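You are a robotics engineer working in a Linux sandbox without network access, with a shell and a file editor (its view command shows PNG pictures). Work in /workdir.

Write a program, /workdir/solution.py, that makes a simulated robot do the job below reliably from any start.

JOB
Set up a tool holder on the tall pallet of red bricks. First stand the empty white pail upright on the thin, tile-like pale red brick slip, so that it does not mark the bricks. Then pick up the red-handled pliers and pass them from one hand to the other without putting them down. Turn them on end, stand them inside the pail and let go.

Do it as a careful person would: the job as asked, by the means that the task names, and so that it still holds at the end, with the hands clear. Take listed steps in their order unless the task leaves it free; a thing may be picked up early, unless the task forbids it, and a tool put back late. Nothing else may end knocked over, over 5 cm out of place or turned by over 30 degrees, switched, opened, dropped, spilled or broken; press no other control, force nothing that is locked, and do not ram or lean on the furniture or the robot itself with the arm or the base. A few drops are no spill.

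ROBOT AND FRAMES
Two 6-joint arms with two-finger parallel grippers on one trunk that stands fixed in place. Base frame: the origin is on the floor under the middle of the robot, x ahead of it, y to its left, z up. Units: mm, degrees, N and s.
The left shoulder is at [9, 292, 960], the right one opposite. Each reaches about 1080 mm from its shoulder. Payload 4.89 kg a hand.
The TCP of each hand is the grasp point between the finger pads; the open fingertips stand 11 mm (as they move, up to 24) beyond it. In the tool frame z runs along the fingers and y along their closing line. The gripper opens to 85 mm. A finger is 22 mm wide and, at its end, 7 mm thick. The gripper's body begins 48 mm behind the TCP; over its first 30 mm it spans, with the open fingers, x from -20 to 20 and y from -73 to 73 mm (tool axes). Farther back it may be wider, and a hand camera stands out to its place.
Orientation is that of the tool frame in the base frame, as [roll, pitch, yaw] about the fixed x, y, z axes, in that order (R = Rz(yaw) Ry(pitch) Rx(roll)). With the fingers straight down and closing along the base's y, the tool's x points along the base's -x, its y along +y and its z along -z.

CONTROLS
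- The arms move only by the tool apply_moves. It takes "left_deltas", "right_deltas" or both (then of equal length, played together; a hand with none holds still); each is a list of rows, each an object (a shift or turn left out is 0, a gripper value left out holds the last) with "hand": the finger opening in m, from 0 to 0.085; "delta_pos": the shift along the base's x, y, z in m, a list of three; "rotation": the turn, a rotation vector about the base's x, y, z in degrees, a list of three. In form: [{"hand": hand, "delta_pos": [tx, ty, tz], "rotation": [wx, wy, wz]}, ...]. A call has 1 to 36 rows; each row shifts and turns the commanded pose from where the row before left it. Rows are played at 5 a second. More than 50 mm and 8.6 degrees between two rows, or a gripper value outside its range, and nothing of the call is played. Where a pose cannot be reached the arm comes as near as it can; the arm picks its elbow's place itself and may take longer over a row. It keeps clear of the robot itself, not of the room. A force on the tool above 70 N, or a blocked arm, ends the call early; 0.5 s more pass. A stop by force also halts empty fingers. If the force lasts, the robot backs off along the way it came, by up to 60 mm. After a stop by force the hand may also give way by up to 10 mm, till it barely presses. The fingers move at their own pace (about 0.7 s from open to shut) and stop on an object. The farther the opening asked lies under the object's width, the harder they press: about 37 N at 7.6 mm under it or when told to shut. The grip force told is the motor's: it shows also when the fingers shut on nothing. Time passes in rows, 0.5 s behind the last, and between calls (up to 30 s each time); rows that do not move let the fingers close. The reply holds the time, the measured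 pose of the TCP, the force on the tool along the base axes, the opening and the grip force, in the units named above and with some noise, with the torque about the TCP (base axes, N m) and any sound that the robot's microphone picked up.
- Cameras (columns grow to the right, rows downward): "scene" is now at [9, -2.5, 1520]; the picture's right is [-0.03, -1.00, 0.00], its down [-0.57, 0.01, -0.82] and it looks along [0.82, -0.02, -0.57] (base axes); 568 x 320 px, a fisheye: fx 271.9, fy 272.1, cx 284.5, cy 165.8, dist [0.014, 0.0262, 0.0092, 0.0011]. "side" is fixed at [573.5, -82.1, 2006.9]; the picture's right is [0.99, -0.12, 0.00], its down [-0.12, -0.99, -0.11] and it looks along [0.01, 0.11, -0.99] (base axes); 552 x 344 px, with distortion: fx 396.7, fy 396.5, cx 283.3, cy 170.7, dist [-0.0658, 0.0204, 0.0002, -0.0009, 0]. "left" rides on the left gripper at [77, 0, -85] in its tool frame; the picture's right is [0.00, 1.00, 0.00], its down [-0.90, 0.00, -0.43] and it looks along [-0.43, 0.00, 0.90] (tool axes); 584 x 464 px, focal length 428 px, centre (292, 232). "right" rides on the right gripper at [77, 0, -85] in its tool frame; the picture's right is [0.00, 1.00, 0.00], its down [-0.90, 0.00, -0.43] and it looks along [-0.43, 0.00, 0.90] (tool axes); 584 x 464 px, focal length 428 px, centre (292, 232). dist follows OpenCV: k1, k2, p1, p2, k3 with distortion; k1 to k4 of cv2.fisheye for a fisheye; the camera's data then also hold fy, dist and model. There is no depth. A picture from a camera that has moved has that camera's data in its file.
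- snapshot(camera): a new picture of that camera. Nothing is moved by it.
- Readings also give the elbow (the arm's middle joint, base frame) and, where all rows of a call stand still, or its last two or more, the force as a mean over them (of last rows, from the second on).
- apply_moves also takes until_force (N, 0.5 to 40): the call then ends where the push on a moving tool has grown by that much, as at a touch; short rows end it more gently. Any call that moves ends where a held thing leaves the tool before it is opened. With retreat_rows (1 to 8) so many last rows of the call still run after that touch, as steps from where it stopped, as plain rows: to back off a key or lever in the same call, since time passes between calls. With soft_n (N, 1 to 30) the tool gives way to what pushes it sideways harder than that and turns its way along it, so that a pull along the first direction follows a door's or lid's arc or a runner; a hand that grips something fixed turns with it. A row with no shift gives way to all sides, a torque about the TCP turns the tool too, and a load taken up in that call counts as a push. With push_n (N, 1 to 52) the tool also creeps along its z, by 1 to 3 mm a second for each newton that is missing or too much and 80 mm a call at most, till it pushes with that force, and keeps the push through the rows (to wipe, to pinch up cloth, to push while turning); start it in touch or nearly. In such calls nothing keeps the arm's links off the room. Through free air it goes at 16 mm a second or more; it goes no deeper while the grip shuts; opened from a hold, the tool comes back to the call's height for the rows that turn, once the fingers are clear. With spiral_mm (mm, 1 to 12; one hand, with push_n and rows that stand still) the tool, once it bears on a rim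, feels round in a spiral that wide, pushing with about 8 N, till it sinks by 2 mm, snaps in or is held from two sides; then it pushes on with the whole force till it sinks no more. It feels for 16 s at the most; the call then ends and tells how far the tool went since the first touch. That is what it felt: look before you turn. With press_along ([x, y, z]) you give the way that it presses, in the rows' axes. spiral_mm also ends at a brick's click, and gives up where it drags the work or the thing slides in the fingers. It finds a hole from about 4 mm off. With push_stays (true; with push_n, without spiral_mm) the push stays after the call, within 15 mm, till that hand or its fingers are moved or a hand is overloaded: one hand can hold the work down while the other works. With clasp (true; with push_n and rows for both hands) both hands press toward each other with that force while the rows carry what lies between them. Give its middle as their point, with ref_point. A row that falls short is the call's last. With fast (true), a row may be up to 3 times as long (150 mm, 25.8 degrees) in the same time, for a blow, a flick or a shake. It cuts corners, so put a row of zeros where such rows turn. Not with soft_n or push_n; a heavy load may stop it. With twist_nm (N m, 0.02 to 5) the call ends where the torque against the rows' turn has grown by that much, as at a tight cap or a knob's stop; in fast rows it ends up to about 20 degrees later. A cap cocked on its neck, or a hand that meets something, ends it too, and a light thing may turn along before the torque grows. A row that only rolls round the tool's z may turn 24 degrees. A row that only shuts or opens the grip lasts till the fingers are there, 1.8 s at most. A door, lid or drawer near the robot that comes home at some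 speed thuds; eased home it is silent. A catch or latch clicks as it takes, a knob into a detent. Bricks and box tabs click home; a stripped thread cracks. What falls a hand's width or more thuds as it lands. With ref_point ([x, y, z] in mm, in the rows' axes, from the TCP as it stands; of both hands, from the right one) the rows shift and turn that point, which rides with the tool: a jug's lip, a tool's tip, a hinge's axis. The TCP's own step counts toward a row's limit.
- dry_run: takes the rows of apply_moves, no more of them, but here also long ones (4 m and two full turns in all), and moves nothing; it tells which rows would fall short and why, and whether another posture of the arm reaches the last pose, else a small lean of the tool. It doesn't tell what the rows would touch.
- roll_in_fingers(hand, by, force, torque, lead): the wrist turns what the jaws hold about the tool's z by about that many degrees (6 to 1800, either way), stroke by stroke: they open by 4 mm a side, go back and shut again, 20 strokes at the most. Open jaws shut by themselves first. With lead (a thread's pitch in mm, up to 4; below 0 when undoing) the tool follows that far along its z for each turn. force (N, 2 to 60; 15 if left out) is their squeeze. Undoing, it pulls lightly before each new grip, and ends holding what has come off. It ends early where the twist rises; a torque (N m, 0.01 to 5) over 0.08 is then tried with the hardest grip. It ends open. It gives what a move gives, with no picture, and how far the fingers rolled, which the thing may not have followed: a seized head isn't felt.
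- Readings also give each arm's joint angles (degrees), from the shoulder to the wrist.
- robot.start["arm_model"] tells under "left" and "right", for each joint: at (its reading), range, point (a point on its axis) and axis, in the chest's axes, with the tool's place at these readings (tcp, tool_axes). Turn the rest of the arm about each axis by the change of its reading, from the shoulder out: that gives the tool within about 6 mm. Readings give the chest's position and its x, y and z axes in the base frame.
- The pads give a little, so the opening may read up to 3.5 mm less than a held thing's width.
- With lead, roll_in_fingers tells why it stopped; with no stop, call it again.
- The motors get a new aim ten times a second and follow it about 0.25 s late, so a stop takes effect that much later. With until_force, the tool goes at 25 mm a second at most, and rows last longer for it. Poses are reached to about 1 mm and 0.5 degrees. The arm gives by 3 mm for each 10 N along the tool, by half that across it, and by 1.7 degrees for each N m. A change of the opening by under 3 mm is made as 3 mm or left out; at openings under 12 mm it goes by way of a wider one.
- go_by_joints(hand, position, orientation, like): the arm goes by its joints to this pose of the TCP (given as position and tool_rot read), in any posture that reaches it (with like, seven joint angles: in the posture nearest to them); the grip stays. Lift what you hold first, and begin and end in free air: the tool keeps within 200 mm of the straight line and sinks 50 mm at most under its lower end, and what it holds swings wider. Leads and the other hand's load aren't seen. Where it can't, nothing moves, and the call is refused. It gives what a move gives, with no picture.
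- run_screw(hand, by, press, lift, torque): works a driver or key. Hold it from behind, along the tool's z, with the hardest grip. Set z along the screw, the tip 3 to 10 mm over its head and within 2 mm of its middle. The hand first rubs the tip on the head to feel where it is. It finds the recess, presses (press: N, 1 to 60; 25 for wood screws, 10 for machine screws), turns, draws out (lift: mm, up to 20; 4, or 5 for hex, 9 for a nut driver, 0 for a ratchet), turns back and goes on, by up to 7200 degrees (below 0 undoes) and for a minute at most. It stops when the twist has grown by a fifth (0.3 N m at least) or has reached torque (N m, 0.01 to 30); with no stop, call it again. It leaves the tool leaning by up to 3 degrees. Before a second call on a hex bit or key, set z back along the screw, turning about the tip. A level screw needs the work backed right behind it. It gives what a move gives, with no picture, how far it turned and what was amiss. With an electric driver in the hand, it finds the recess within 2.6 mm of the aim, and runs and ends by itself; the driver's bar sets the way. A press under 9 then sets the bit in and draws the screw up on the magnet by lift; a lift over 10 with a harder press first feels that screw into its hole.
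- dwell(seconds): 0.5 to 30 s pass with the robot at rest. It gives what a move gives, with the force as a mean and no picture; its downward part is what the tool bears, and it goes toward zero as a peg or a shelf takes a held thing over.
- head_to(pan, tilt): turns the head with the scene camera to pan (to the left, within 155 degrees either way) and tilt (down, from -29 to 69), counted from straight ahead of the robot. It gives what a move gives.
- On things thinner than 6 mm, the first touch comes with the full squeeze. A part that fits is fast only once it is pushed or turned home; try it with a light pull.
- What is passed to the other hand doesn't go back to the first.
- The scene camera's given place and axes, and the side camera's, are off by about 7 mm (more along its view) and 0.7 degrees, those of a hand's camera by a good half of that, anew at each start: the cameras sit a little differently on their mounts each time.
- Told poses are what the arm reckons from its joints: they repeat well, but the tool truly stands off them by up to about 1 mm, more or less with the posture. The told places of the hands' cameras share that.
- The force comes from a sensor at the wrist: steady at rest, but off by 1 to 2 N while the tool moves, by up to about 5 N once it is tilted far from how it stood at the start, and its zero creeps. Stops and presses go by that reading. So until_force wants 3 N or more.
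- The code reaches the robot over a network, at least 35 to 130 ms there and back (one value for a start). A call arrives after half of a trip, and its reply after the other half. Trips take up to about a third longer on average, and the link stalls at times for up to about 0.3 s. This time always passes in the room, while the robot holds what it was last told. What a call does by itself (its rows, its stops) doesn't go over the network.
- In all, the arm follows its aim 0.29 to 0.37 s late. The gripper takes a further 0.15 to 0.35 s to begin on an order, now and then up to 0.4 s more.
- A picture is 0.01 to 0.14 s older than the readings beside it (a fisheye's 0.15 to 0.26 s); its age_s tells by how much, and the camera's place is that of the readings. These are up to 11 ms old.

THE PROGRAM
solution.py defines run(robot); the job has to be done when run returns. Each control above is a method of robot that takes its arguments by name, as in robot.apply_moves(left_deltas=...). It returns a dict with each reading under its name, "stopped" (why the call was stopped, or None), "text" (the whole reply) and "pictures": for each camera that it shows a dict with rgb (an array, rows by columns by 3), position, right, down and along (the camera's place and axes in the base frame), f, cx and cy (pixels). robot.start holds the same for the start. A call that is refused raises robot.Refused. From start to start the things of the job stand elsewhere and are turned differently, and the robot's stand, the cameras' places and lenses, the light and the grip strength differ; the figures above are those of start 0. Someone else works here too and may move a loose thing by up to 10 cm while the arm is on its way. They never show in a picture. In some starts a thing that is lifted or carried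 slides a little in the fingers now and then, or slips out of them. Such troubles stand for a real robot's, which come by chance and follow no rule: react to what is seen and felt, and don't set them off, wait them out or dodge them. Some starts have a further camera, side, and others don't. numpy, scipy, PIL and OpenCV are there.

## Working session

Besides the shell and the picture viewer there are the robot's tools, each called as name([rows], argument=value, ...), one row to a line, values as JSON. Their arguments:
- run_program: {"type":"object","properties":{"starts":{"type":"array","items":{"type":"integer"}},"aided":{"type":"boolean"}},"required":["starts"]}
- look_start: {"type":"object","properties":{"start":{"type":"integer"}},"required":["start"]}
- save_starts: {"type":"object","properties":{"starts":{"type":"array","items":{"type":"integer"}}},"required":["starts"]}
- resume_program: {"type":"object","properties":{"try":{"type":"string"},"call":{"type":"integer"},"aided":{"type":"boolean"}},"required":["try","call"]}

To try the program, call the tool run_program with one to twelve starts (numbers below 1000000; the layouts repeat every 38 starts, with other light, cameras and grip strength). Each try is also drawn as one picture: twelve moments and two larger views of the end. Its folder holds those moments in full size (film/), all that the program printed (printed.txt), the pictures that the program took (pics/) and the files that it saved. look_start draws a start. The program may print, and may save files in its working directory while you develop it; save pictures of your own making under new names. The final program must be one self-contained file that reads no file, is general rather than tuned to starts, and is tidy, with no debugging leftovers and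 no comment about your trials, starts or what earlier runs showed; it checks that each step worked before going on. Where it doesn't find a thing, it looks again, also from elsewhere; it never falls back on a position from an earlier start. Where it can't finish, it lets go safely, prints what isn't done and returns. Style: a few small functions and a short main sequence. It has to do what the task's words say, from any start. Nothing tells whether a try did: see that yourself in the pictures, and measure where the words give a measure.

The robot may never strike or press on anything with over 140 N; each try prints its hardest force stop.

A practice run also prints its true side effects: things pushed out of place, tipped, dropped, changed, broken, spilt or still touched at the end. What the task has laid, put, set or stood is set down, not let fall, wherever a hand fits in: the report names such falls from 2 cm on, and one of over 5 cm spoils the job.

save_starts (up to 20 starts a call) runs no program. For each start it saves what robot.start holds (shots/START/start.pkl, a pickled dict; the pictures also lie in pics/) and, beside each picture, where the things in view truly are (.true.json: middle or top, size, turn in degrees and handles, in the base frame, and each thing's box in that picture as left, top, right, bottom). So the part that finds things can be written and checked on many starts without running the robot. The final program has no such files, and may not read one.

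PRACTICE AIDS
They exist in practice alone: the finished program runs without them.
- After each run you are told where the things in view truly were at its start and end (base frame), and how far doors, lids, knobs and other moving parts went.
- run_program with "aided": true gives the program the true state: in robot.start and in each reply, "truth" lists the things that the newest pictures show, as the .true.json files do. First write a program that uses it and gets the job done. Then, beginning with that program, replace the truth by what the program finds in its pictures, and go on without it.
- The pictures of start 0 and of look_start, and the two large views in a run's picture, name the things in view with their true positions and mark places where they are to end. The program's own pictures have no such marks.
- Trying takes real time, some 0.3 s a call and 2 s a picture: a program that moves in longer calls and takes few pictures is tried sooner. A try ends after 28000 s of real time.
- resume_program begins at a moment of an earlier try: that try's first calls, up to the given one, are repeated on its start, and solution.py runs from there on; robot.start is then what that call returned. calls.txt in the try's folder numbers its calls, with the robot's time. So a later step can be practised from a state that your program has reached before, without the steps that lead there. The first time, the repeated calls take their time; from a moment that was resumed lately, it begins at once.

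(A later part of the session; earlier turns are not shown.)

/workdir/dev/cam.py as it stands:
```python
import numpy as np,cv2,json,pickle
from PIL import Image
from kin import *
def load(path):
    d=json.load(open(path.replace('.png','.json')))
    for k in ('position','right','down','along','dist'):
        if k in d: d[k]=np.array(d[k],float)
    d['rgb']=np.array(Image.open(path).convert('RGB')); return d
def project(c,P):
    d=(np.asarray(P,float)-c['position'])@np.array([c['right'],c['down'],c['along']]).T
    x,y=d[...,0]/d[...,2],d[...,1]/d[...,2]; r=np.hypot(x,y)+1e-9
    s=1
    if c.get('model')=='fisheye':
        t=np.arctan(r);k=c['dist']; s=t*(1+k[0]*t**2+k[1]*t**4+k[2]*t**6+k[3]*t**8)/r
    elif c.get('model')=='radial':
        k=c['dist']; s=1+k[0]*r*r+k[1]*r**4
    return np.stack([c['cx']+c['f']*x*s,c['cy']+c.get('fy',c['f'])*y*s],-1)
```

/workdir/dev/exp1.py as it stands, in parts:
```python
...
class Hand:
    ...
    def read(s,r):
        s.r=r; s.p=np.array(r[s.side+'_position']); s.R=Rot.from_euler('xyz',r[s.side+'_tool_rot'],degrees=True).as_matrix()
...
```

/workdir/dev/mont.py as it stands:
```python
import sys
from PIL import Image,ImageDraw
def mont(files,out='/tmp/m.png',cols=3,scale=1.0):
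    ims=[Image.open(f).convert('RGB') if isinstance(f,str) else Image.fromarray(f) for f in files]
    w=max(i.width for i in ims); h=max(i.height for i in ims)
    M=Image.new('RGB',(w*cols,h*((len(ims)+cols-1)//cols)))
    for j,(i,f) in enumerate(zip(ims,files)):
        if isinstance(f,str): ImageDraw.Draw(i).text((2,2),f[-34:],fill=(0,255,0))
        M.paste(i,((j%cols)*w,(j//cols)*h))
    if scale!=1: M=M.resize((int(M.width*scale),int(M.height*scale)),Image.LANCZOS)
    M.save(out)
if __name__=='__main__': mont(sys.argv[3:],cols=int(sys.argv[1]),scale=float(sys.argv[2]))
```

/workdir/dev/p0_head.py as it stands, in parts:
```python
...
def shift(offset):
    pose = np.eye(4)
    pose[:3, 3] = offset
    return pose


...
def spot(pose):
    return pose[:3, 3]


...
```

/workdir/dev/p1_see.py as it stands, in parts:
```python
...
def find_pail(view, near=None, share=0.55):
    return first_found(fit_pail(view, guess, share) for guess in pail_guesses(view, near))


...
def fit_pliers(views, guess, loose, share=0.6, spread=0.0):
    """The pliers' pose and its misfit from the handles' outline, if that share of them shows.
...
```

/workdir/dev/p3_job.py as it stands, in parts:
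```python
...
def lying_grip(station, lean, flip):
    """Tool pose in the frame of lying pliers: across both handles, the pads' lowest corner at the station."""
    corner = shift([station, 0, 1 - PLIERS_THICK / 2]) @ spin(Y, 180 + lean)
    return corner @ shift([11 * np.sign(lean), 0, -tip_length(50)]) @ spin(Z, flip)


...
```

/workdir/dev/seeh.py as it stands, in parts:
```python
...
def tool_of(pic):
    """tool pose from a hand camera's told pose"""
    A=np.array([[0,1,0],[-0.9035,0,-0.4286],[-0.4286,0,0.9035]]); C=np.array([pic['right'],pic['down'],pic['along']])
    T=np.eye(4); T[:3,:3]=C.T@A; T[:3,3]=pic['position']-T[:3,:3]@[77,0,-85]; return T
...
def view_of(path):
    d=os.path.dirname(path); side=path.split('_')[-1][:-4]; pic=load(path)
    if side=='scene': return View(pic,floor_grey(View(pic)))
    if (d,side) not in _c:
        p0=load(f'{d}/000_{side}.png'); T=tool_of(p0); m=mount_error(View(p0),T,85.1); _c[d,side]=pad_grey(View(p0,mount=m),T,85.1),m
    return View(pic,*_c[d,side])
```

run_program(starts=[6014,6053,6092,6131,6170,6209,6248,6287,6326,6365,6404,6443])

```text
start 6014: the program ran to its end; ended at 139 s after 68 calls; force stops 0; side effects: none; picture: runs/013_start6014/film.png
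truly, at the start (base frame, mm): gravel pail middle [610.0, 27.0, 1005.0], turned 63.0 degrees; brick slip middle [838.0, -182.0, 1066.0], turned -166.0 degrees; pliers middle [923.0, 49.0, 1065.0], turned 132.0 degrees; gravel pail top [610.0, 27.0, 949.0], turned 63.0 degrees
truly, at the end (base frame, mm): gravel pail middle [838.0, -181.0, 1135.0], turned 79.0 degrees; brick slip middle [838.0, -182.0, 1066.0], turned -166.0 degrees; pliers middle [794.0, -171.0, 1162.0], turned -24.0 degrees; gravel pail top [838.0, -181.0, 1079.0], turned 79.0 degrees
The pliers stand in the pail on the slip.

start 6053: the program ran to its end; ended at 123 s after 67 calls; force stops 0; side effects: none; picture: runs/013_start6053/film.png
truly, at the start (base frame, mm): gravel pail middle [493.0, 131.0, 1005.0], turned 37.0 degrees; brick slip middle [677.0, -138.0, 1066.0], turned 153.0 degrees; pliers middle [892.0, -18.0, 1065.0], turned 91.0 degrees; gravel pail top [493.0, 131.0, 949.0], turned 37.0 degrees; facing brick middle [675.0, -308.0, 1085.0], turned -177.0 degrees; facing brick middle [670.0, -181.0, 1001.0], turned -179.0 degrees; facing brick middle [672.0, -115.0, 1001.0], turned -179.0 degrees; facing brick middle [667.0, -49.0, 1000.0], turned -179.0 degrees; facing brick middle [673.0, -247.0, 1001.0], turned -179.0 degrees
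truly, at the end (base frame, mm): gravel pail middle [676.0, -137.0, 1135.0], turned -7.0 degrees; brick slip middle [677.0, -138.0, 1066.0], turned 153.0 degrees; pliers middle [632.0, -126.0, 1163.0], turned -8.0 degrees; gravel pail top [677.0, -137.0, 1079.0], turned -7.0 degrees; facing brick middle [675.0, -308.0, 1085.0], turned -177.0 degrees; facing brick middle [673.0, -378.0, 1000.0], turned -179.0 degrees; facing brick middle [678.0, -445.0, 1001.0], turned -179.0 degrees; facing brick middle [672.0, -313.0, 1001.0], turned -179.0 degrees
The pliers stand in the pail on the slip.

start 6092: the program ran to its end; ended at 125 s after 67 calls; force stops 0; side effects: none; picture: runs/013_start6092/film.png
truly, at the start (base frame, mm): gravel pail middle [433.0, 124.0, 1005.0], turned -91.0 degrees; brick slip middle [650.0, -111.0, 1066.0], turned 151.0 degrees; pliers middle [869.0, 1.0, 1065.0], turned 89.0 degrees; gravel pail top [433.0, 124.0, 949.0], turned -91.0 degrees; facing brick middle [642.0, -281.0, 1085.0], turned -179.0 degrees; facing brick middle [648.0, 44.0, 1000.0], turned 179.0 degrees; facing brick middle [643.0, -22.0, 1000.0], turned 179.0 degrees; facing brick middle [642.0, -154.0, 1001.0], turned 179.0 degrees; facing brick middle [646.0, -88.0, 1001.0], turned 179.0 degrees; facing brick middle [642.0, -220.0, 1001.0], turned 179.0 degrees
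truly, at the end (base frame, mm): gravel pail middle [651.0, -113.0, 1135.0], turned -144.0 degrees; brick slip middle [650.0, -111.0, 1066.0], turned 151.0 degrees; pliers middle [607.0, -101.0, 1163.0], turned -6.0 degrees; gravel pail top [651.0, -113.0, 1079.0], turned -144.0 degrees; facing brick middle [642.0, -281.0, 1085.0], turned -179.0 degrees; facing brick middle [640.0, -418.0, 1001.0], turned 179.0 degrees; facing brick middle [638.0, -352.0, 1000.0], turned 179.0 degrees; facing brick middle [636.0, -484.0, 1001.0], turned 179.0 degrees; facing brick middle [639.0, -287.0, 1001.0], turned 179.0 degrees; facing brick middle [637.0, -551.0, 1001.0], turned 179.0 degrees
The pliers stand in the pail on the slip.

start 6131: the program ran to its end; ended at 145 s after 79 calls; force stops 0; side effects: none; picture: runs/013_start6131/film.png
truly, at the start (base frame, mm): gravel pail middle [532.0, 154.0, 1005.0], turned -4.0 degrees; brick slip middle [670.0, -153.0, 1066.0], turned 146.0 degrees; pliers middle [898.0, -61.0, 1065.0], turned 84.0 degrees; gravel pail top [532.0, 154.0, 949.0], turned -4.0 degrees; facing brick middle [647.0, -322.0, 1085.0], turned 176.0 degrees; facing brick middle [668.0, -130.0, 1001.0], turned 174.0 degrees; facing brick middle [658.0, -195.0, 1001.0], turned 174.0 degrees; facing brick middle [671.0, -64.0, 1000.0], turned 174.0 degrees; facing brick middle [653.0, -261.0, 1001.0], turned 174.0 degrees; facing brick middle [682.0, 2.0, 1000.0], turned 174.0 degrees; facing brick middle [643.0, -327.0, 1001.0], turned 174.0 degrees
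truly, at the end (base frame, mm): gravel pail middle [670.0, -153.0, 1135.0], turned -53.0 degrees; brick slip middle [670.0, -153.0, 1066.0], turned 146.0 degrees; pliers middle [625.0, -145.0, 1163.0], turned -7.0 degrees; gravel pail top [670.0, -154.0, 1079.0], turned -53.0 degrees; facing brick middle [647.0, -322.0, 1085.0], turned 176.0 degrees; facing brick middle [637.0, -392.0, 1000.0], turned 174.0 degrees; facing brick middle [633.0, -458.0, 1001.0], turned 174.0 degrees; facing brick middle [622.0, -523.0, 1001.0], turned 174.0 degrees; facing brick middle [643.0, -327.0, 1001.0], turned 174.0 degrees; facing brick middle [618.0, -590.0, 1001.0], turned 174.0 degrees; facing brick middle [653.0, -261.0, 1001.0], turned 174.0 degrees
Trouble: the fingers met something at the pail.
The pliers stand in the pail on the slip.

start 6170: the program ran to its end; ended at 125 s after 66 calls; force stops 0; side effects: none; picture: runs/013_start6170/film.png
truly, at the start (base frame, mm): gravel pail middle [673.0, 240.0, 1005.0], turned 2.0 degrees; brick slip middle [680.0, -50.0, 1066.0], turned 155.0 degrees; pliers middle [890.0, 80.0, 1065.0], turned 94.0 degrees; gravel pail top [673.0, 240.0, 949.0], turned 2.0 degrees; facing brick middle [686.0, -220.0, 1085.0], turned -175.0 degrees; facing brick middle [675.0, -93.0, 1001.0], turned -176.0 degrees; facing brick middle [681.0, -159.0, 1001.0], turned -176.0 degrees; facing brick middle [674.0, -27.0, 1001.0], turned -177.0 degrees; facing brick middle [683.0, -225.0, 1001.0], turned -177.0 degrees; facing brick middle [666.0, 38.0, 1000.0], turned -176.0 degrees
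truly, at the end (base frame, mm): gravel pail middle [679.0, -46.0, 1135.0], turned -24.0 degrees; brick slip middle [680.0, -50.0, 1066.0], turned 155.0 degrees; pliers middle [634.0, -35.0, 1163.0], turned -6.0 degrees; gravel pail top [679.0, -46.0, 1079.0], turned -24.0 degrees; facing brick middle [686.0, -220.0, 1085.0], turned -175.0 degrees
The pliers stand in the pail on the slip.

start 6209: the program ran to its end; ended at 128 s after 67 calls; force stops 0; side effects: none; picture: runs/013_start6209/film.png
truly, at the start (base frame, mm): gravel pail middle [440.0, 118.0, 1005.0], turned 89.0 degrees; brick slip middle [674.0, -80.0, 1066.0], turned 157.0 degrees; pliers middle [880.0, 55.0, 1065.0], turned 95.0 degrees; gravel pail top [440.0, 118.0, 949.0], turned 89.0 degrees; facing brick middle [684.0, -249.0, 1085.0], turned -173.0 degrees; facing brick middle [670.0, -123.0, 1001.0], turned -175.0 degrees; facing brick middle [655.0, 75.0, 1000.0], turned -175.0 degrees; facing brick middle [667.0, -57.0, 1001.0], turned -175.0 degrees
truly, at the end (base frame, mm): gravel pail middle [670.0, -80.0, 1135.0], turned 47.0 degrees; brick slip middle [674.0, -80.0, 1066.0], turned 157.0 degrees; pliers middle [626.0, -68.0, 1162.0], turned -33.0 degrees; gravel pail top [670.0, -80.0, 1079.0], turned 47.0 degrees; facing brick middle [684.0, -249.0, 1085.0], turned -173.0 degrees
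The pliers stand in the pail on the slip.

start 6248: the program ran to its end; ended at 124 s after 67 calls; force stops 0; side effects: none; picture: runs/013_start6248/film.png
truly, at the start (base frame, mm): gravel pail middle [490.0, 181.0, 1005.0], turned -104.0 degrees; brick slip middle [659.0, -100.0, 1066.0], turned 151.0 degrees; pliers middle [877.0, 14.0, 1065.0], turned 90.0 degrees; gravel pail top [490.0, 181.0, 949.0], turned -104.0 degrees; facing brick middle [652.0, -270.0, 1085.0], turned -179.0 degrees; facing brick middle [651.0, -143.0, 1001.0], turned 180.0 degrees; facing brick middle [654.0, -77.0, 1001.0], turned 179.0 degrees; facing brick middle [651.0, -11.0, 1000.0], turned 180.0 degrees; facing brick middle [652.0, -209.0, 1001.0], turned 180.0 degrees; facing brick middle [655.0, 55.0, 1000.0], turned 180.0 degrees; facing brick middle [649.0, -275.0, 1001.0], turned 179.0 degrees
truly, at the end (base frame, mm): gravel pail middle [658.0, -100.0, 1135.0], turned -151.0 degrees; brick slip middle [659.0, -100.0, 1066.0], turned 151.0 degrees; pliers middle [614.0, -87.0, 1163.0], turned -11.0 degrees; gravel pail top [658.0, -100.0, 1079.0], turned -151.0 degrees; facing brick middle [652.0, -270.0, 1085.0], turned -179.0 degrees; facing brick middle [652.0, -407.0, 1001.0], turned 179.0 degrees; facing brick middle [649.0, -341.0, 1000.0], turned 180.0 degrees; facing brick middle [648.0, -473.0, 1001.0], turned 180.0 degrees; facing brick middle [649.0, -275.0, 1001.0], turned 179.0 degrees; facing brick middle [651.0, -539.0, 1001.0], turned 179.0 degrees
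The pliers stand in the pail on the slip.

start 6287: the program ran to its end; ended at 126 s after 68 calls; force stops 0; side effects: none; picture: runs/013_start6287/film.png
truly, at the start (base frame, mm): gravel pail middle [609.0, 147.0, 1005.0], turned -70.0 degrees; brick slip middle [623.0, -130.0, 1066.0], turned 156.0 degrees; pliers middle [832.0, 1.0, 1065.0], turned 94.0 degrees; gravel pail top [609.0, 147.0, 949.0], turned -70.0 degrees; facing brick middle [607.0, 25.0, 1000.0], turned -176.0 degrees; facing brick middle [630.0, -300.0, 1085.0], turned -174.0 degrees; facing brick middle [617.0, -107.0, 1001.0], turned -176.0 degrees; facing brick middle [609.0, -42.0, 1000.0], turned -176.0 degrees; facing brick middle [619.0, -173.0, 1001.0], turned -176.0 degrees; facing brick middle [625.0, -239.0, 1001.0], turned -176.0 degrees; facing brick middle [628.0, -306.0, 1001.0], turned -176.0 degrees
truly, at the end (base frame, mm): gravel pail middle [625.0, -128.0, 1135.0], turned -110.0 degrees; brick slip middle [623.0, -130.0, 1066.0], turned 156.0 degrees; pliers middle [581.0, -116.0, 1163.0], turned -8.0 degrees; gravel pail top [625.0, -128.0, 1079.0], turned -110.0 degrees; facing brick middle [630.0, -300.0, 1085.0], turned -174.0 degrees; facing brick middle [633.0, -370.0, 1000.0], turned -176.0 degrees; facing brick middle [641.0, -437.0, 1001.0], turned -176.0 degrees; facing brick middle [628.0, -306.0, 1001.0], turned -176.0 degrees; facing brick middle [642.0, -502.0, 1001.0], turned -176.0 degrees; facing brick middle [625.0, -239.0, 1001.0], turned -176.0 degrees
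The pliers stand in the pail on the slip.

start 6326: the program ran to its end; ended at 127 s after 67 calls; force stops 0; side effects: none; picture: runs/013_start6326/film.png
truly, at the start (base frame, mm): gravel pail middle [448.0, 127.0, 1005.0], turned -116.0 degrees; brick slip middle [639.0, -150.0, 1066.0], turned 148.0 degrees; pliers middle [864.0, -49.0, 1065.0], turned 86.0 degrees; gravel pail top [448.0, 127.0, 949.0], turned -116.0 degrees; facing brick middle [623.0, -320.0, 1085.0], turned 178.0 degrees; facing brick middle [636.0, -127.0, 1001.0], turned 176.0 degrees; facing brick middle [629.0, -193.0, 1001.0], turned 176.0 degrees; facing brick middle [637.0, -61.0, 1000.0], turned 176.0 degrees; facing brick middle [627.0, -259.0, 1001.0], turned 176.0 degrees; facing brick middle [645.0, 5.0, 1000.0], turned 176.0 degrees; facing brick middle [620.0, -325.0, 1001.0], turned 176.0 degrees
truly, at the end (base frame, mm): gravel pail middle [642.0, -149.0, 1135.0], turned -156.0 degrees; brick slip middle [639.0, -150.0, 1066.0], turned 148.0 degrees; pliers middle [598.0, -139.0, 1163.0], turned -8.0 degrees; gravel pail top [642.0, -150.0, 1079.0], turned -156.0 degrees; facing brick middle [623.0, -320.0, 1085.0], turned 178.0 degrees; facing brick middle [616.0, -390.0, 1000.0], turned 176.0 degrees; facing brick middle [615.0, -456.0, 1001.0], turned 176.0 degrees; facing brick middle [620.0, -325.0, 1001.0], turned 176.0 degrees; facing brick middle [607.0, -522.0, 1001.0], turned 176.0 degrees; facing brick middle [627.0, -259.0, 1001.0], turned 176.0 degrees; facing brick middle [606.0, -588.0, 1001.0], turned 176.0 degrees
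The pliers stand in the pail on the slip.

start 6365: the program ran to its end; ended at 125 s after 68 calls; force stops 0; side effects: none; picture: runs/013_start6365/film.png
truly, at the start (base frame, mm): gravel pail middle [475.0, 44.0, 1005.0], turned 83.0 degrees; brick slip middle [676.0, -150.0, 1066.0], turned 147.0 degrees; pliers middle [902.0, -52.0, 1065.0], turned 85.0 degrees; gravel pail top [475.0, 44.0, 949.0], turned 83.0 degrees; facing brick middle [658.0, -319.0, 1085.0], turned 177.0 degrees; facing brick middle [665.0, -193.0, 1001.0], turned 176.0 degrees; facing brick middle [673.0, -127.0, 1001.0], turned 175.0 degrees; facing brick middle [662.0, -258.0, 1001.0], turned 175.0 degrees; facing brick middle [675.0, -61.0, 1000.0], turned 176.0 degrees; facing brick middle [654.0, -324.0, 1001.0], turned 175.0 degrees; facing brick middle [684.0, 5.0, 1000.0], turned 176.0 degrees
truly, at the end (base frame, mm): gravel pail middle [674.0, -152.0, 1135.0], turned 50.0 degrees; brick slip middle [676.0, -150.0, 1066.0], turned 147.0 degrees; pliers middle [629.0, -139.0, 1163.0], turned -16.0 degrees; gravel pail top [674.0, -152.0, 1079.0], turned 50.0 degrees; facing brick middle [658.0, -319.0, 1085.0], turned 177.0 degrees; facing brick middle [650.0, -389.0, 1000.0], turned 175.0 degrees; facing brick middle [648.0, -456.0, 1001.0], turned 175.0 degrees; facing brick middle [654.0, -324.0, 1001.0], turned 175.0 degrees; facing brick middle [639.0, -521.0, 1001.0], turned 175.0 degrees
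The pliers stand in the pail on the slip.

start 6404: the program ran to its end; ended at 122 s after 68 calls; force stops 0; side effects: none; picture: runs/013_start6404/film.png
truly, at the start (base frame, mm): gravel pail middle [455.0, 22.0, 1005.0], turned 90.0 degrees; brick slip middle [675.0, -102.0, 1066.0], turned 154.0 degrees; pliers middle [887.0, 23.0, 1065.0], turned 93.0 degrees; gravel pail top [455.0, 22.0, 949.0], turned 90.0 degrees; facing brick middle [678.0, -272.0, 1085.0], turned -176.0 degrees; facing brick middle [675.0, -211.0, 1001.0], turned -177.0 degrees; facing brick middle [670.0, -145.0, 1001.0], turned -177.0 degrees; facing brick middle [675.0, -278.0, 1001.0], turned -178.0 degrees; facing brick middle [670.0, -79.0, 1001.0], turned -178.0 degrees; facing brick middle [678.0, -343.0, 1000.0], turned -178.0 degrees; facing brick middle [663.0, -14.0, 1000.0], turned -177.0 degrees; facing brick middle [684.0, -409.0, 1001.0], turned -178.0 degrees; facing brick middle [664.0, 53.0, 1000.0], turned -177.0 degrees
truly, at the end (base frame, mm): gravel pail middle [676.0, -102.0, 1135.0], turned 58.0 degrees; brick slip middle [675.0, -102.0, 1066.0], turned 154.0 degrees; pliers middle [632.0, -91.0, 1163.0], turned -12.0 degrees; gravel pail top [676.0, -102.0, 1079.0], turned 58.0 degrees; facing brick middle [678.0, -272.0, 1085.0], turned -176.0 degrees; facing brick middle [678.0, -343.0, 1000.0], turned -178.0 degrees; facing brick middle [684.0, -409.0, 1001.0], turned -178.0 degrees
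The pliers stand in the pail on the slip.

start 6443: the program ran to its end; ended at 122 s after 66 calls; force stops 0; side effects: none; picture: runs/013_start6443/film.png
truly, at the start (base frame, mm): gravel pail middle [684.0, 241.0, 1005.0], turned 42.0 degrees; brick slip middle [699.0, -73.0, 1066.0], turned 157.0 degrees; pliers middle [905.0, 62.0, 1065.0], turned 95.0 degrees; gravel pail top [684.0, 241.0, 949.0], turned 42.0 degrees; facing brick middle [681.0, 81.0, 1000.0], turned -175.0 degrees; facing brick middle [683.0, 15.0, 1000.0], turned -175.0 degrees; facing brick middle [710.0, -243.0, 1085.0], turned -173.0 degrees
truly, at the end (base frame, mm): gravel pail middle [697.0, -72.0, 1135.0], turned -2.0 degrees; brick slip middle [699.0, -73.0, 1066.0], turned 157.0 degrees; pliers middle [654.0, -59.0, 1162.0], turned -9.0 degrees; gravel pail top [697.0, -72.0, 1079.0], turned -2.0 degrees; facing brick middle [710.0, -243.0, 1085.0], turned -173.0 degrees
The pliers stand in the pail on the slip.
```

```bash
cd /workdir && cp solution.py dev/final_v3.py; sed -n 1,36p runs/013_start6131/calls.txt | tr '\n' ';'; echo; ls runs/013_start6131/pics | grep png | tr '\n' ' '; ls runs/013_start6131; cat dev/seeh.py | head -30
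```

```text
1 3.1 s apply_moves;2 5.7 s apply_moves;3 6.9 s head_to;4 7.9 s dwell;5 8.0 s snapshot;6 8.0 s snapshot;7 11.4 s apply_moves;8 11.4 s snapshot;9 14.7 s apply_moves;10 14.7 s snapshot;11 18.5 s apply_moves;12 18.6 s snapshot;13 23.3 s apply_moves;14 24.8 s apply_moves;15 29.4 s apply_moves;16 29.4 s snapshot;17 30.7 s apply_moves;18 31.8 s apply_moves;19 33.4 s dwell;20 34.7 s apply_moves;21 39.3 s apply_moves;22 41.3 s apply_moves;23 41.3 s snapshot;24 43.6 s apply_moves;25 44.5 s apply_moves;26 48.9 s apply_moves;27 48.9 s snapshot;28 50.2 s apply_moves;29 53.3 s apply_moves;30 54.9 s apply_moves;31 57.6 s apply_moves;32 60.4 s apply_moves;33 60.4 s snapshot;34 63.0 s apply_moves;35 64.5 s apply_moves;36 66.2 s apply_moves;
000_left.png 000_right.png 000_scene.png 000_side.png 006_scene.png 007_scene.png 009_right.png 012_scene.png 014_left.png 020_right.png 029_left.png 034_right.png 042_right.png 049_right.png 052_scene.png 054_right.png 060_left.png 067_left.png 069_left.png 073_left.png 074_right.png 079_right.png 085_right.png 089_right.png 091_right.png 098_right.png calls.txt
film
film.png
pics
printed.txt
solution.py
import glob,os,time,pickle,json
exec(''.join(open(f'/workdir/dev/{n}.py').read() for n in ('p0_head','p1_see','p2_move','p3_job')))
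from cam import load
np.set_printoptions(precision=1,suppress=True,linewidth=200)
def tool_of(pic):
    """tool pose from a hand camera's told pose"""
    A=np.array([[0,1,0],[-0.9035,0,-0.4286],[-0.4286,0,0.9035]]); C=np.array([pic['right'],pic['down'],pic['along']])
    T=np.eye(4); T[:3,:3]=C.T@A; T[:3,3]=pic['position']-T[:3,:3]@[77,0,-85]; return T
_c={}
def view_of(path):
    d=os.path.dirname(path); side=path.split('_')[-1][:-4]; pic=load(path)
    if side=='scene': return View(pic,floor_grey(View(pic)))
    if (d,side) not in _c:
        p0=load(f'{d}/000_{side}.png'); T=tool_of(p0); m=mount_error(View(p0),T,85.1); _c[d,side]=pad_grey(View(p0,mount=m),T,85.1),m
    return View(pic,*_c[d,side])
```

```bash
cd /workdir/dev && D=../runs/013_start6131/pics; python3 mont.py 2 0.9 $D/014_left.png $D/020_right.png $D/029_left.png $D/034_right.png; python3 - <<'E'
from seeh import *
D='/workdir/runs/013_start6131/pics/'
for n in ('009_right','014_left','020_right','029_left','034_right'):
    v=view_of(D+n+'.png'); p=find_pail(v,shift([532,154,1065]),0.45); print(n,None if p is None else spot(p), spot(tool_of(load(D+n+'.png'))))
E
```

```text
009_right None [ 619.8 -140.2 1308.4]
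014_left [ 533.8  150.5 1065.7] [ 516.7  162.1 1265.2]
020_right [ 531.2  152.5 1064.3] [ 468.9  114.2 1127.5]
029_left [ 513.5  128.8 1067. ] [ 520.1  246.5 1242.6]
034_right [ 510.4  129.6 1064.2] [ 448.2   92.4 1127.7]
```

View /tmp/m.png

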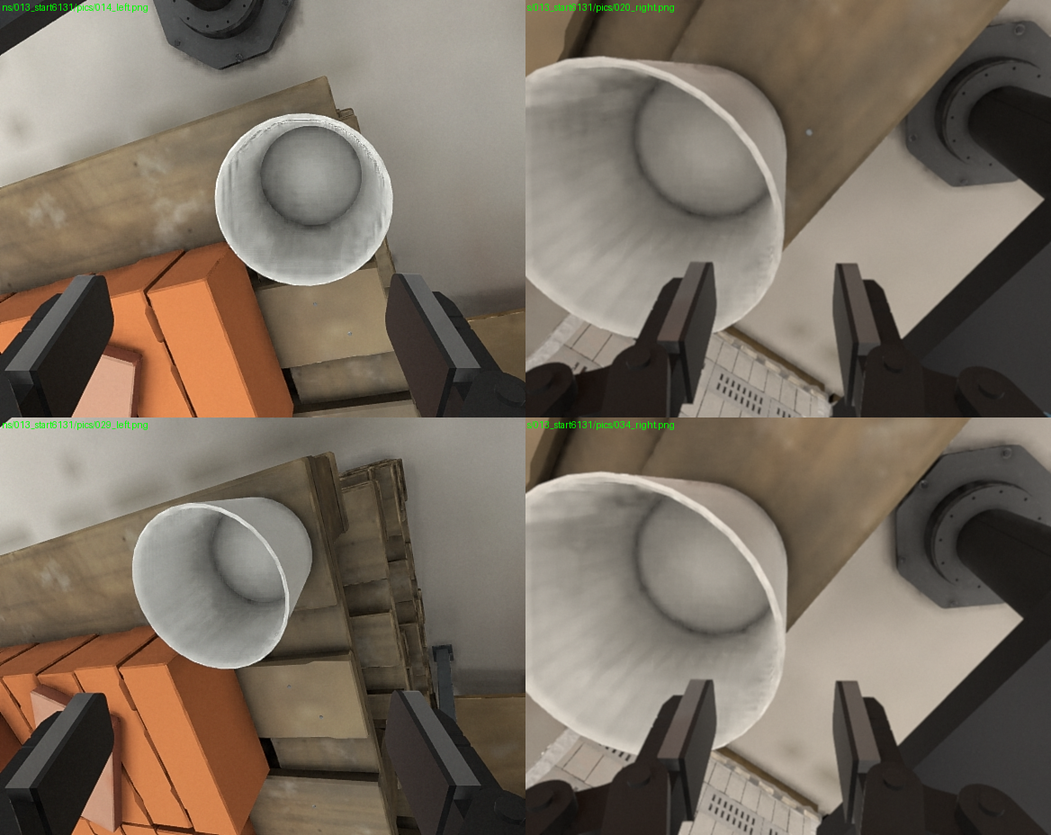

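run_program(starts=[7014,7053,7092,7131,7170,7209,7248,7287,7326,7365,7404,7443])

```text
start 7014: the program ran to its end; ended at 129 s after 67 calls; force stops 0; side effects: none; picture: runs/014_start7014/film.png
truly, at the start (base frame, mm): gravel pail middle [587.0, 9.0, 1005.0], turned 178.0 degrees; brick slip middle [764.0, -233.0, 1066.0], turned -170.0 degrees; pliers middle [863.0, -7.0, 1065.0], turned 128.0 degrees; gravel pail top [587.0, 9.0, 949.0], turned 178.0 degrees; facing brick middle [664.0, -114.0, 1000.0], turned -142.0 degrees; facing brick middle [703.0, -168.0, 1000.0], turned -142.0 degrees; facing brick middle [746.0, -217.0, 1001.0], turned -142.0 degrees
truly, at the end (base frame, mm): gravel pail middle [766.0, -232.0, 1135.0], turned 146.0 degrees; brick slip middle [764.0, -233.0, 1066.0], turned -170.0 degrees; pliers middle [725.0, -215.0, 1162.0], turned -33.0 degrees; gravel pail top [766.0, -232.0, 1079.0], turned 146.0 degrees
The pliers stand in the pail on the slip.

start 7053: the program ran to its end; ended at 121 s after 68 calls; force stops 0; side effects: none; picture: runs/014_start7053/film.png
truly, at the start (base frame, mm): gravel pail middle [439.0, 11.0, 1005.0], turned -120.0 degrees; brick slip middle [645.0, -189.0, 1066.0], turned 151.0 degrees; pliers middle [864.0, -76.0, 1065.0], turned 89.0 degrees; gravel pail top [439.0, 11.0, 949.0], turned -120.0 degrees; facing brick middle [638.0, -359.0, 1085.0], turned -179.0 degrees; facing brick middle [643.0, -33.0, 1000.0], turned 179.0 degrees; facing brick middle [641.0, -166.0, 1001.0], turned 179.0 degrees
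truly, at the end (base frame, mm): gravel pail middle [647.0, -189.0, 1135.0], turned -166.0 degrees; brick slip middle [645.0, -189.0, 1066.0], turned 151.0 degrees; pliers middle [602.0, -180.0, 1163.0], turned -6.0 degrees; gravel pail top [647.0, -190.0, 1079.0], turned -166.0 degrees; facing brick middle [638.0, -359.0, 1085.0], turned -179.0 degrees; facing brick middle [635.0, -429.0, 1000.0], turned 179.0 degrees; facing brick middle [635.0, -364.0, 1001.0], turned 179.0 degrees; facing brick middle [637.0, -496.0, 1001.0], turned 179.0 degrees; facing brick middle [638.0, -298.0, 1001.0], turned 179.0 degrees; facing brick middle [633.0, -561.0, 1001.0], turned 179.0 degrees
The pliers stand in the pail on the slip.

start 7092: the program ran to its end; ended at 124 s after 68 calls; force stops 0; side effects: none; picture: runs/014_start7092/film.png
truly, at the start (base frame, mm): gravel pail middle [388.0, 109.0, 1005.0], turned 165.0 degrees; brick slip middle [616.0, -122.0, 1066.0], turned 157.0 degrees; pliers middle [821.0, 15.0, 1065.0], turned 96.0 degrees; gravel pail top [388.0, 109.0, 949.0], turned 165.0 degrees; facing brick middle [628.0, -292.0, 1085.0], turned -173.0 degrees; facing brick middle [596.0, 32.0, 1000.0], turned -174.0 degrees; facing brick middle [609.0, -99.0, 1001.0], turned -175.0 degrees; facing brick middle [613.0, -165.0, 1001.0], turned -174.0 degrees; facing brick middle [599.0, -34.0, 1000.0], turned -174.0 degrees; facing brick middle [621.0, -231.0, 1001.0], turned -174.0 degrees; facing brick middle [625.0, -297.0, 1001.0], turned -175.0 degrees
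truly, at the end (base frame, mm): gravel pail middle [616.0, -127.0, 1135.0], turned 117.0 degrees; brick slip middle [616.0, -122.0, 1066.0], turned 157.0 degrees; pliers middle [571.0, -117.0, 1163.0], turned -3.0 degrees; gravel pail top [616.0, -127.0, 1079.0], turned 117.0 degrees; facing brick middle [628.0, -292.0, 1085.0], turned -173.0 degrees; facing brick middle [632.0, -362.0, 1000.0], turned -174.0 degrees; facing brick middle [642.0, -428.0, 1001.0], turned -175.0 degrees; facing brick middle [625.0, -297.0, 1001.0], turned -175.0 degrees; facing brick middle [645.0, -493.0, 1001.0], turned -174.0 degrees; facing brick middle [621.0, -231.0, 1001.0], turned -174.0 degrees
The pliers stand in the pail on the slip.

start 7131: the program ran to its end; ended at 125 s after 67 calls; force stops 0; side effects: none; picture: runs/014_start7131/film.png
truly, at the start (base frame, mm): gravel pail middle [474.0, 218.0, 1005.0], turned -84.0 degrees; brick slip middle [653.0, -60.0, 1066.0], turned 156.0 degrees; pliers middle [862.0, 70.0, 1065.0], turned 94.0 degrees; gravel pail top [474.0, 218.0, 949.0], turned -84.0 degrees; facing brick middle [660.0, -230.0, 1085.0], turned -174.0 degrees; facing brick middle [647.0, -38.0, 1001.0], turned -176.0 degrees; facing brick middle [639.0, 28.0, 1000.0], turned -176.0 degrees; facing brick middle [649.0, -104.0, 1001.0], turned -176.0 degrees; facing brick middle [638.0, 94.0, 1000.0], turned -176.0 degrees; facing brick middle [655.0, -169.0, 1001.0], turned -176.0 degrees
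truly, at the end (base frame, mm): gravel pail middle [652.0, -62.0, 1135.0], turned -132.0 degrees; brick slip middle [653.0, -60.0, 1066.0], turned 156.0 degrees; pliers middle [607.0, -52.0, 1163.0], turned -13.0 degrees; gravel pail top [652.0, -62.0, 1079.0], turned -132.0 degrees; facing brick middle [660.0, -230.0, 1085.0], turned -174.0 degrees; facing brick middle [670.0, -367.0, 1001.0], turned -176.0 degrees; facing brick middle [671.0, -433.0, 1001.0], turned -176.0 degrees; facing brick middle [662.0, -301.0, 1000.0], turned -176.0 degrees
The pliers stand in the pail on the slip.

start 7170: the program ran to its end; ended at 123 s after 67 calls; force stops 0; side effects: none; picture: runs/014_start7170/film.png
truly, at the start (base frame, mm): gravel pail middle [487.0, 174.0, 1005.0], turned 162.0 degrees; brick slip middle [668.0, -128.0, 1066.0], turned 146.0 degrees; pliers middle [895.0, -34.0, 1065.0], turned 84.0 degrees; gravel pail top [487.0, 174.0, 949.0], turned 162.0 degrees; facing brick middle [646.0, -297.0, 1085.0], turned 176.0 degrees; facing brick middle [656.0, -170.0, 1001.0], turned 174.0 degrees; facing brick middle [666.0, -105.0, 1001.0], turned 174.0 degrees; facing brick middle [668.0, -39.0, 1000.0], turned 175.0 degrees; facing brick middle [652.0, -236.0, 1001.0], turned 174.0 degrees; facing brick middle [643.0, -302.0, 1001.0], turned 174.0 degrees; facing brick middle [678.0, 27.0, 1000.0], turned 175.0 degrees
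truly, at the end (base frame, mm): gravel pail middle [669.0, -126.0, 1135.0], turned 118.0 degrees; brick slip middle [668.0, -128.0, 1066.0], turned 146.0 degrees; pliers middle [625.0, -115.0, 1163.0], turned -10.0 degrees; gravel pail top [669.0, -127.0, 1079.0], turned 118.0 degrees; facing brick middle [646.0, -297.0, 1085.0], turned 176.0 degrees; facing brick middle [633.0, -433.0, 1001.0], turned 174.0 degrees; facing brick middle [637.0, -367.0, 1000.0], turned 174.0 degrees; facing brick middle [624.0, -498.0, 1001.0], turned 174.0 degrees; facing brick middle [643.0, -302.0, 1001.0], turned 174.0 degrees; facing brick middle [620.0, -565.0, 1001.0], turned 174.0 degrees
The pliers stand in the pail on the slip.

start 7209: the program ran to its end; ended at 113 s after 66 calls; force stops 0; side effects: none; picture: runs/014_start7209/film.png
truly, at the start (base frame, mm): gravel pail middle [499.0, 17.0, 1005.0], turned -157.0 degrees; brick slip middle [702.0, -33.0, 1066.0], turned 146.0 degrees; pliers middle [930.0, 62.0, 1065.0], turned 85.0 degrees; gravel pail top [499.0, 17.0, 949.0], turned -157.0 degrees; facing brick middle [681.0, -202.0, 1085.0], turned 176.0 degrees; facing brick middle [687.0, -141.0, 1001.0], turned 175.0 degrees; facing brick middle [678.0, -207.0, 1001.0], turned 174.0 degrees; facing brick middle [691.0, -75.0, 1001.0], turned 175.0 degrees
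truly, at the end (base frame, mm): gravel pail middle [702.0, -32.0, 1135.0], turned -124.0 degrees; brick slip middle [702.0, -33.0, 1066.0], turned 146.0 degrees; pliers middle [656.0, -22.0, 1163.0], turned -5.0 degrees; gravel pail top [702.0, -32.0, 1079.0], turned -124.0 degrees; facing brick middle [659.0, -403.0, 1001.0], turned 174.0 degrees; facing brick middle [656.0, -470.0, 1001.0], turned 174.0 degrees; facing brick middle [681.0, -202.0, 1085.0], turned 176.0 degrees; facing brick middle [669.0, -338.0, 1001.0], turned 174.0 degrees; facing brick middle [648.0, -535.0, 1001.0], turned 174.0 degrees
The pliers stand in the pail on the slip.

start 7248: the program ran to its end; ended at 131 s after 67 calls; force stops 0; side effects: none; picture: runs/014_start7248/film.png
truly, at the start (base frame, mm): gravel pail middle [649.0, 7.0, 1005.0], turned -35.0 degrees; brick slip middle [825.0, -204.0, 1066.0], turned -168.0 degrees; pliers middle [916.0, 26.0, 1065.0], turned 130.0 degrees; gravel pail top [649.0, 7.0, 949.0], turned -35.0 degrees
truly, at the end (base frame, mm): gravel pail middle [825.0, -206.0, 1135.0], turned -38.0 degrees; brick slip middle [825.0, -204.0, 1066.0], turned -168.0 degrees; pliers middle [780.0, -194.0, 1163.0], turned -9.0 degrees; gravel pail top [825.0, -206.0, 1079.0], turned -38.0 degrees
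The pliers stand in the pail on the slip.

start 7287: the program ran to its end; ended at 162 s after 83 calls; force stops 0; side effects: none; picture: runs/014_start7287/film.png
truly, at the start (base frame, mm): gravel pail middle [493.0, 33.0, 1005.0], turned -129.0 degrees; brick slip middle [688.0, -59.0, 1066.0], turned 145.0 degrees; pliers middle [918.0, 31.0, 1065.0], turned 83.0 degrees; gravel pail top [493.0, 33.0, 949.0], turned -129.0 degrees; facing brick middle [663.0, -228.0, 1085.0], turned 175.0 degrees; facing brick middle [670.0, -167.0, 1001.0], turned 173.0 degrees
truly, at the end (base frame, mm): gravel pail middle [687.0, -57.0, 1135.0], turned -142.0 degrees; brick slip middle [688.0, -59.0, 1066.0], turned 145.0 degrees; pliers middle [648.0, -37.0, 1162.0], turned -39.0 degrees; gravel pail top [687.0, -57.0, 1079.0], turned -142.0 degrees; facing brick middle [663.0, -228.0, 1085.0], turned 175.0 degrees; facing brick middle [637.0, -428.0, 1001.0], turned 173.0 degrees; facing brick middle [632.0, -495.0, 1001.0], turned 173.0 degrees; facing brick middle [648.0, -364.0, 1001.0], turned 173.0 degrees; facing brick middle [624.0, -560.0, 1001.0], turned 173.0 degrees; facing brick middle [653.0, -297.0, 1000.0], turned 173.0 degrees
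Trouble: stopped in row 3 (left hand): the held thing left the tool.
The pliers stand in the pail on the slip.

start 7326: the program ran to its end; ended at 145 s after 78 calls; force stops 0; side effects: none; picture: runs/014_start7326/film.png
truly, at the start (base frame, mm): gravel pail middle [435.0, 190.0, 1005.0], turned -177.0 degrees; brick slip middle [664.0, -79.0, 1066.0], turned 156.0 degrees; pliers middle [873.0, 53.0, 1065.0], turned 94.0 degrees; gravel pail top [435.0, 190.0, 949.0], turned -177.0 degrees; facing brick middle [648.0, 76.0, 1000.0], turned -175.0 degrees; facing brick middle [672.0, -249.0, 1085.0], turned -174.0 degrees; facing brick middle [658.0, -56.0, 1001.0], turned -176.0 degrees; facing brick middle [660.0, -122.0, 1001.0], turned -176.0 degrees; facing brick middle [650.0, 9.0, 1000.0], turned -176.0 degrees; facing brick middle [667.0, -188.0, 1001.0], turned -176.0 degrees; facing brick middle [670.0, -254.0, 1001.0], turned -176.0 degrees
truly, at the end (base frame, mm): gravel pail middle [664.0, -79.0, 1135.0], turned 137.0 degrees; brick slip middle [664.0, -79.0, 1066.0], turned 156.0 degrees; pliers middle [621.0, -65.0, 1163.0], turned -16.0 degrees; gravel pail top [664.0, -79.0, 1079.0], turned 137.0 degrees; facing brick middle [672.0, -249.0, 1085.0], turned -174.0 degrees; facing brick middle [683.0, -386.0, 1001.0], turned -176.0 degrees
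Trouble: the fingers met something at the pail.
The pliers stand in the pail on the slip.

start 7365: the program ran to its end; ended at 155 s after 84 calls; force stops 0; side effects: none; picture: runs/014_start7365/film.png
truly, at the start (base frame, mm): gravel pail middle [436.0, 108.0, 1005.0], turned -8.0 degrees; brick slip middle [633.0, -176.0, 1066.0], turned 148.0 degrees; pliers middle [859.0, -76.0, 1065.0], turned 86.0 degrees; gravel pail top [436.0, 108.0, 949.0], turned -8.0 degrees; facing brick middle [615.0, -345.0, 1085.0], turned 178.0 degrees; facing brick middle [631.0, -152.0, 1001.0], turned 176.0 degrees; facing brick middle [623.0, -218.0, 1001.0], turned 176.0 degrees; facing brick middle [632.0, -87.0, 1000.0], turned 176.0 degrees; facing brick middle [620.0, -284.0, 1001.0], turned 176.0 degrees; facing brick middle [640.0, -20.0, 1000.0], turned 176.0 degrees; facing brick middle [612.0, -350.0, 1001.0], turned 176.0 degrees
truly, at the end (base frame, mm): gravel pail middle [631.0, -174.0, 1135.0], turned -48.0 degrees; brick slip middle [633.0, -176.0, 1066.0], turned 148.0 degrees; pliers middle [588.0, -161.0, 1163.0], turned -13.0 degrees; gravel pail top [631.0, -174.0, 1079.0], turned -48.0 degrees; facing brick middle [615.0, -345.0, 1085.0], turned 178.0 degrees; facing brick middle [608.0, -415.0, 1000.0], turned 176.0 degrees; facing brick middle [612.0, -350.0, 1001.0], turned 176.0 degrees; facing brick middle [606.0, -482.0, 1001.0], turned 176.0 degrees; facing brick middle [598.0, -547.0, 1001.0], turned 176.0 degrees; facing brick middle [620.0, -284.0, 1001.0], turned 176.0 degrees; facing brick middle [595.0, -614.0, 1001.0], turned 176.0 degrees; facing brick middle [623.0, -218.0, 1001.0], turned 176.0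 degrees
Trouble: stopped in row 3 (left hand): the held thing left the tool.
The pliers stand in the pail on the slip.

start 7404: the program ran to its end; ended at 124 s after 68 calls; force stops 0; side effects: none; picture: runs/014_start7404/film.png
truly, at the start (base frame, mm): gravel pail middle [417.0, 116.0, 1005.0], turned 123.0 degrees; brick slip middle [626.0, -80.0, 1066.0], turned 153.0 degrees; pliers middle [840.0, 41.0, 1065.0], turned 91.0 degrees; gravel pail top [417.0, 116.0, 949.0], turned 123.0 degrees; facing brick middle [625.0, -251.0, 1085.0], turned -177.0 degrees; facing brick middle [619.0, -124.0, 1001.0], turned -179.0 degrees; facing brick middle [621.0, -57.0, 1001.0], turned -179.0 degrees; facing brick middle [623.0, -189.0, 1001.0], turned -179.0 degrees; facing brick middle [616.0, 8.0, 1000.0], turned -178.0 degrees; facing brick middle [618.0, 75.0, 1000.0], turned -178.0 degrees; facing brick middle [622.0, -256.0, 1001.0], turned -179.0 degrees; facing brick middle [624.0, -321.0, 1000.0], turned -179.0 degrees
truly, at the end (base frame, mm): gravel pail middle [623.0, -79.0, 1135.0], turned 80.0 degrees; brick slip middle [626.0, -80.0, 1066.0], turned 153.0 degrees; pliers middle [578.0, -68.0, 1163.0], turned -8.0 degrees; gravel pail top [624.0, -79.0, 1079.0], turned 80.0 degrees; facing brick middle [625.0, -251.0, 1085.0], turned -177.0 degrees; facing brick middle [629.0, -388.0, 1001.0], turned -179.0 degrees; facing brick middle [627.0, -453.0, 1001.0], turned -179.0 degrees; facing brick middle [624.0, -321.0, 1000.0], turned -179.0 degrees; facing brick middle [631.0, -520.0, 1001.0], turned -179.0 degrees; facing brick middle [622.0, -256.0, 1001.0], turned -179.0 degrees
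The pliers stand in the pail on the slip.

start 7443: the program ran to its end; ended at 121 s after 67 calls; force stops 0; side effects: none; picture: runs/014_start7443/film.png
truly, at the start (base frame, mm): gravel pail middle [481.0, 162.0, 1005.0], turned -166.0 degrees; brick slip middle [635.0, -123.0, 1066.0], turned 149.0 degrees; pliers middle [858.0, -19.0, 1065.0], turned 87.0 degrees; gravel pail top [481.0, 162.0, 949.0], turned -166.0 degrees; facing brick middle [622.0, -293.0, 1085.0], turned 179.0 degrees; facing brick middle [626.0, -166.0, 1001.0], turned 177.0 degrees; facing brick middle [625.0, -232.0, 1001.0], turned 177.0 degrees; facing brick middle [632.0, -100.0, 1001.0], turned 177.0 degrees; facing brick middle [619.0, -298.0, 1001.0], turned 177.0 degrees; facing brick middle [639.0, 32.0, 1000.0], turned 177.0 degrees; facing brick middle [632.0, -34.0, 1000.0], turned 177.0 degrees
truly, at the end (base frame, mm): gravel pail middle [635.0, -119.0, 1135.0], turned 152.0 degrees; brick slip middle [635.0, -123.0, 1066.0], turned 149.0 degrees; pliers middle [590.0, -106.0, 1163.0], turned -17.0 degrees; gravel pail top [635.0, -120.0, 1079.0], turned 152.0 degrees; facing brick middle [622.0, -293.0, 1085.0], turned 179.0 degrees; facing brick middle [616.0, -430.0, 1001.0], turned 177.0 degrees; facing brick middle [616.0, -363.0, 1000.0], turned 177.0 degrees; facing brick middle [609.0, -495.0, 1001.0], turned 177.0 degrees; facing brick middle [619.0, -298.0, 1001.0], turned 177.0 degrees; facing brick middle [609.0, -562.0, 1001.0], turned 177.0 degrees; facing brick middle [625.0, -232.0, 1001.0], turned 177.0 degrees
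The pliers stand in the pail on the slip.
```

```bash
cd /workdir/dev && cat > t_grip.py <<'E'
from seeh import *
rows=[]
for d in sorted(glob.glob('/workdir/runs/01[234]_start*')):
    slipped='left the tool' in open(d+'/printed.txt').read()
    for p in sorted(glob.glob(d+'/pics/*_left.png'))[1:]:
        pic=load(p); T=tool_of(pic)
        if not (1095<T[2,3]<1135 and T[0,3]>780): continue
        v=view_of(p); best=None
        for lean in (40,55):
            for flip in (0,180):
                P,m=fit_pliers([v],T@inv(lying_grip(-5,lean,flip)),np.array([10,3,8,6,12,5,0.3]),0.75)
                if P is not None and (best is None or m<best[1]): best=P,m
        if best is None or best[0][2,3]<1090: continue
        P=best[0]; G=inv(P)@T
        print(d[-13:],os.path.basename(p),'SLIP' if slipped else '    ','tcp in pliers',spot(G),'dip %.1f'%np.degrees(np.arcsin(-P[2,0])))
        if not slipped: break
E
python3 t_grip.py
```

```text
012_start5014 052_left.png      tcp in pliers [11.9  2.4 13.7] dip -2.6
012_start5053 052_left.png      tcp in pliers [ 7.   1.4 14.3] dip -1.4
012_start5092 065_left.png      tcp in pliers [ 4.5  0.2 13.6] dip -1.5
012_start5131 052_left.png SLIP tcp in pliers [ 2.2 -0.1 16.4] dip -1.2
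012_start5131 077_left.png SLIP tcp in pliers [ 1.3 -0.  16.2] dip -2.2
012_start5131 079_left.png SLIP tcp in pliers [ 1.1 -0.  16.2] dip 10.3
012_start5131 083_left.png SLIP tcp in pliers [ 1.5  0.  16.2] dip 10.0
012_start5170 054_left.png      tcp in pliers [ 9.6  0.3 11.5] dip -1.4
012_start5209 054_left.png      tcp in pliers [ 6.8  0.1 14. ] dip -1.8
012_start5248 053_left.png      tcp in pliers [ 5.9 -0.2 13.6] dip -1.9
012_start5287 064_left.png      tcp in pliers [ 8.6  1.5 13.1] dip -1.8
012_start5326 053_left.png      tcp in pliers [ 6.3 -0.  13.4] dip -1.8
012_start5365 054_left.png      tcp in pliers [ 7.2 -0.1 12.3] dip -1.5
012_start5404 053_left.png      tcp in pliers [ 9.8  2.1 13.6] dip -1.3
012_start5443 053_left.png      tcp in pliers [ 6.9 -0.  13.1] dip -1.6
013_start6014 053_left.png      tcp in pliers [ 2.4  0.1 15.5] dip -1.3
013_start6053 054_left.png      tcp in pliers [ 7.9  0.3 12.1] dip -1.8
013_start6092 052_left.png      tcp in pliers [ 5.3  0.2 13.7] dip -2.0
013_start6131 067_left.png      tcp in pliers [ 8.7  2.1 12.7] dip -1.7
013_start6170 050_left.png      tcp in pliers [ 5.4  0.1 14.8] dip -1.3
013_start6209 052_left.png      tcp in pliers [ 1.7  0.5 15.4] dip -0.7
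013_start6248 052_left.png      tcp in pliers [ 6.   0.5 14.9] dip -0.9
013_start6287 053_left.png      tcp in pliers [ 0.2  0.1 16. ] dip -0.5
013_start6326 052_left.png      tcp in pliers [ 8.3  0.3 15. ] dip -2.2
013_start6365 053_left.png      tcp in pliers [ 7.7  1.1 12.2] dip -1.5
013_start6404 053_left.png      tcp in pliers [ 6.2  0.1 14.3] dip -1.6
013_start6443 050_left.png      tcp in pliers [ 5.3 -0.1 14.2] dip -1.0
014_start7014 054_left.png      tcp in pliers [ 0.8  0.3 15.9] dip -0.7
014_start7053 052_left.png      tcp in pliers [ 6.  -0.1 13.3] dip -2.2
014_start7092 053_left.png      tcp in pliers [ 3.   0.3 14.7] dip -2.4
014_start7131 052_left.png      tcp in pliers [ 1.2  0.1 16.6] dip -0.4
014_start7170 052_left.png      tcp in pliers [ 7.4  1.  13. ] dip -1.3
014_start7209 049_left.png      tcp in pliers [ 9.3  2.  13.8] dip -1.4
014_start7248 054_left.png      tcp in pliers [ 2.3  0.1 15.8] dip -1.1
014_start7287 073_left.png SLIP tcp in pliers [ 8.1  1.2 12.4] dip -1.0
014_start7287 075_left.png SLIP tcp in pliers [ 8.1  1.3 12.3] dip 10.0
014_start7287 079_left.png SLIP tcp in pliers [ 8.2  1.2 12.5] dip 9.9
014_start7326 066_left.png      tcp in pliers [ 1.3  0.1 15.5] dip -1.0
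014_start7365 074_left.png SLIP tcp in pliers [14.7 -0.  12.1] dip -1.8
014_start7365 076_left.png SLIP tcp in pliers [15.1  0.1 11.6] dip 9.6
014_start7365 080_left.png SLIP tcp in pliers [14.6  0.  12.6] dip 10.4
014_start7404 054_left.png      tcp in pliers [ 0.3  0.  15.3] dip -1.1
014_start7443 052_left.png      tcp in pliers [ 5.9  0.1 14. ] dip -1.4
```

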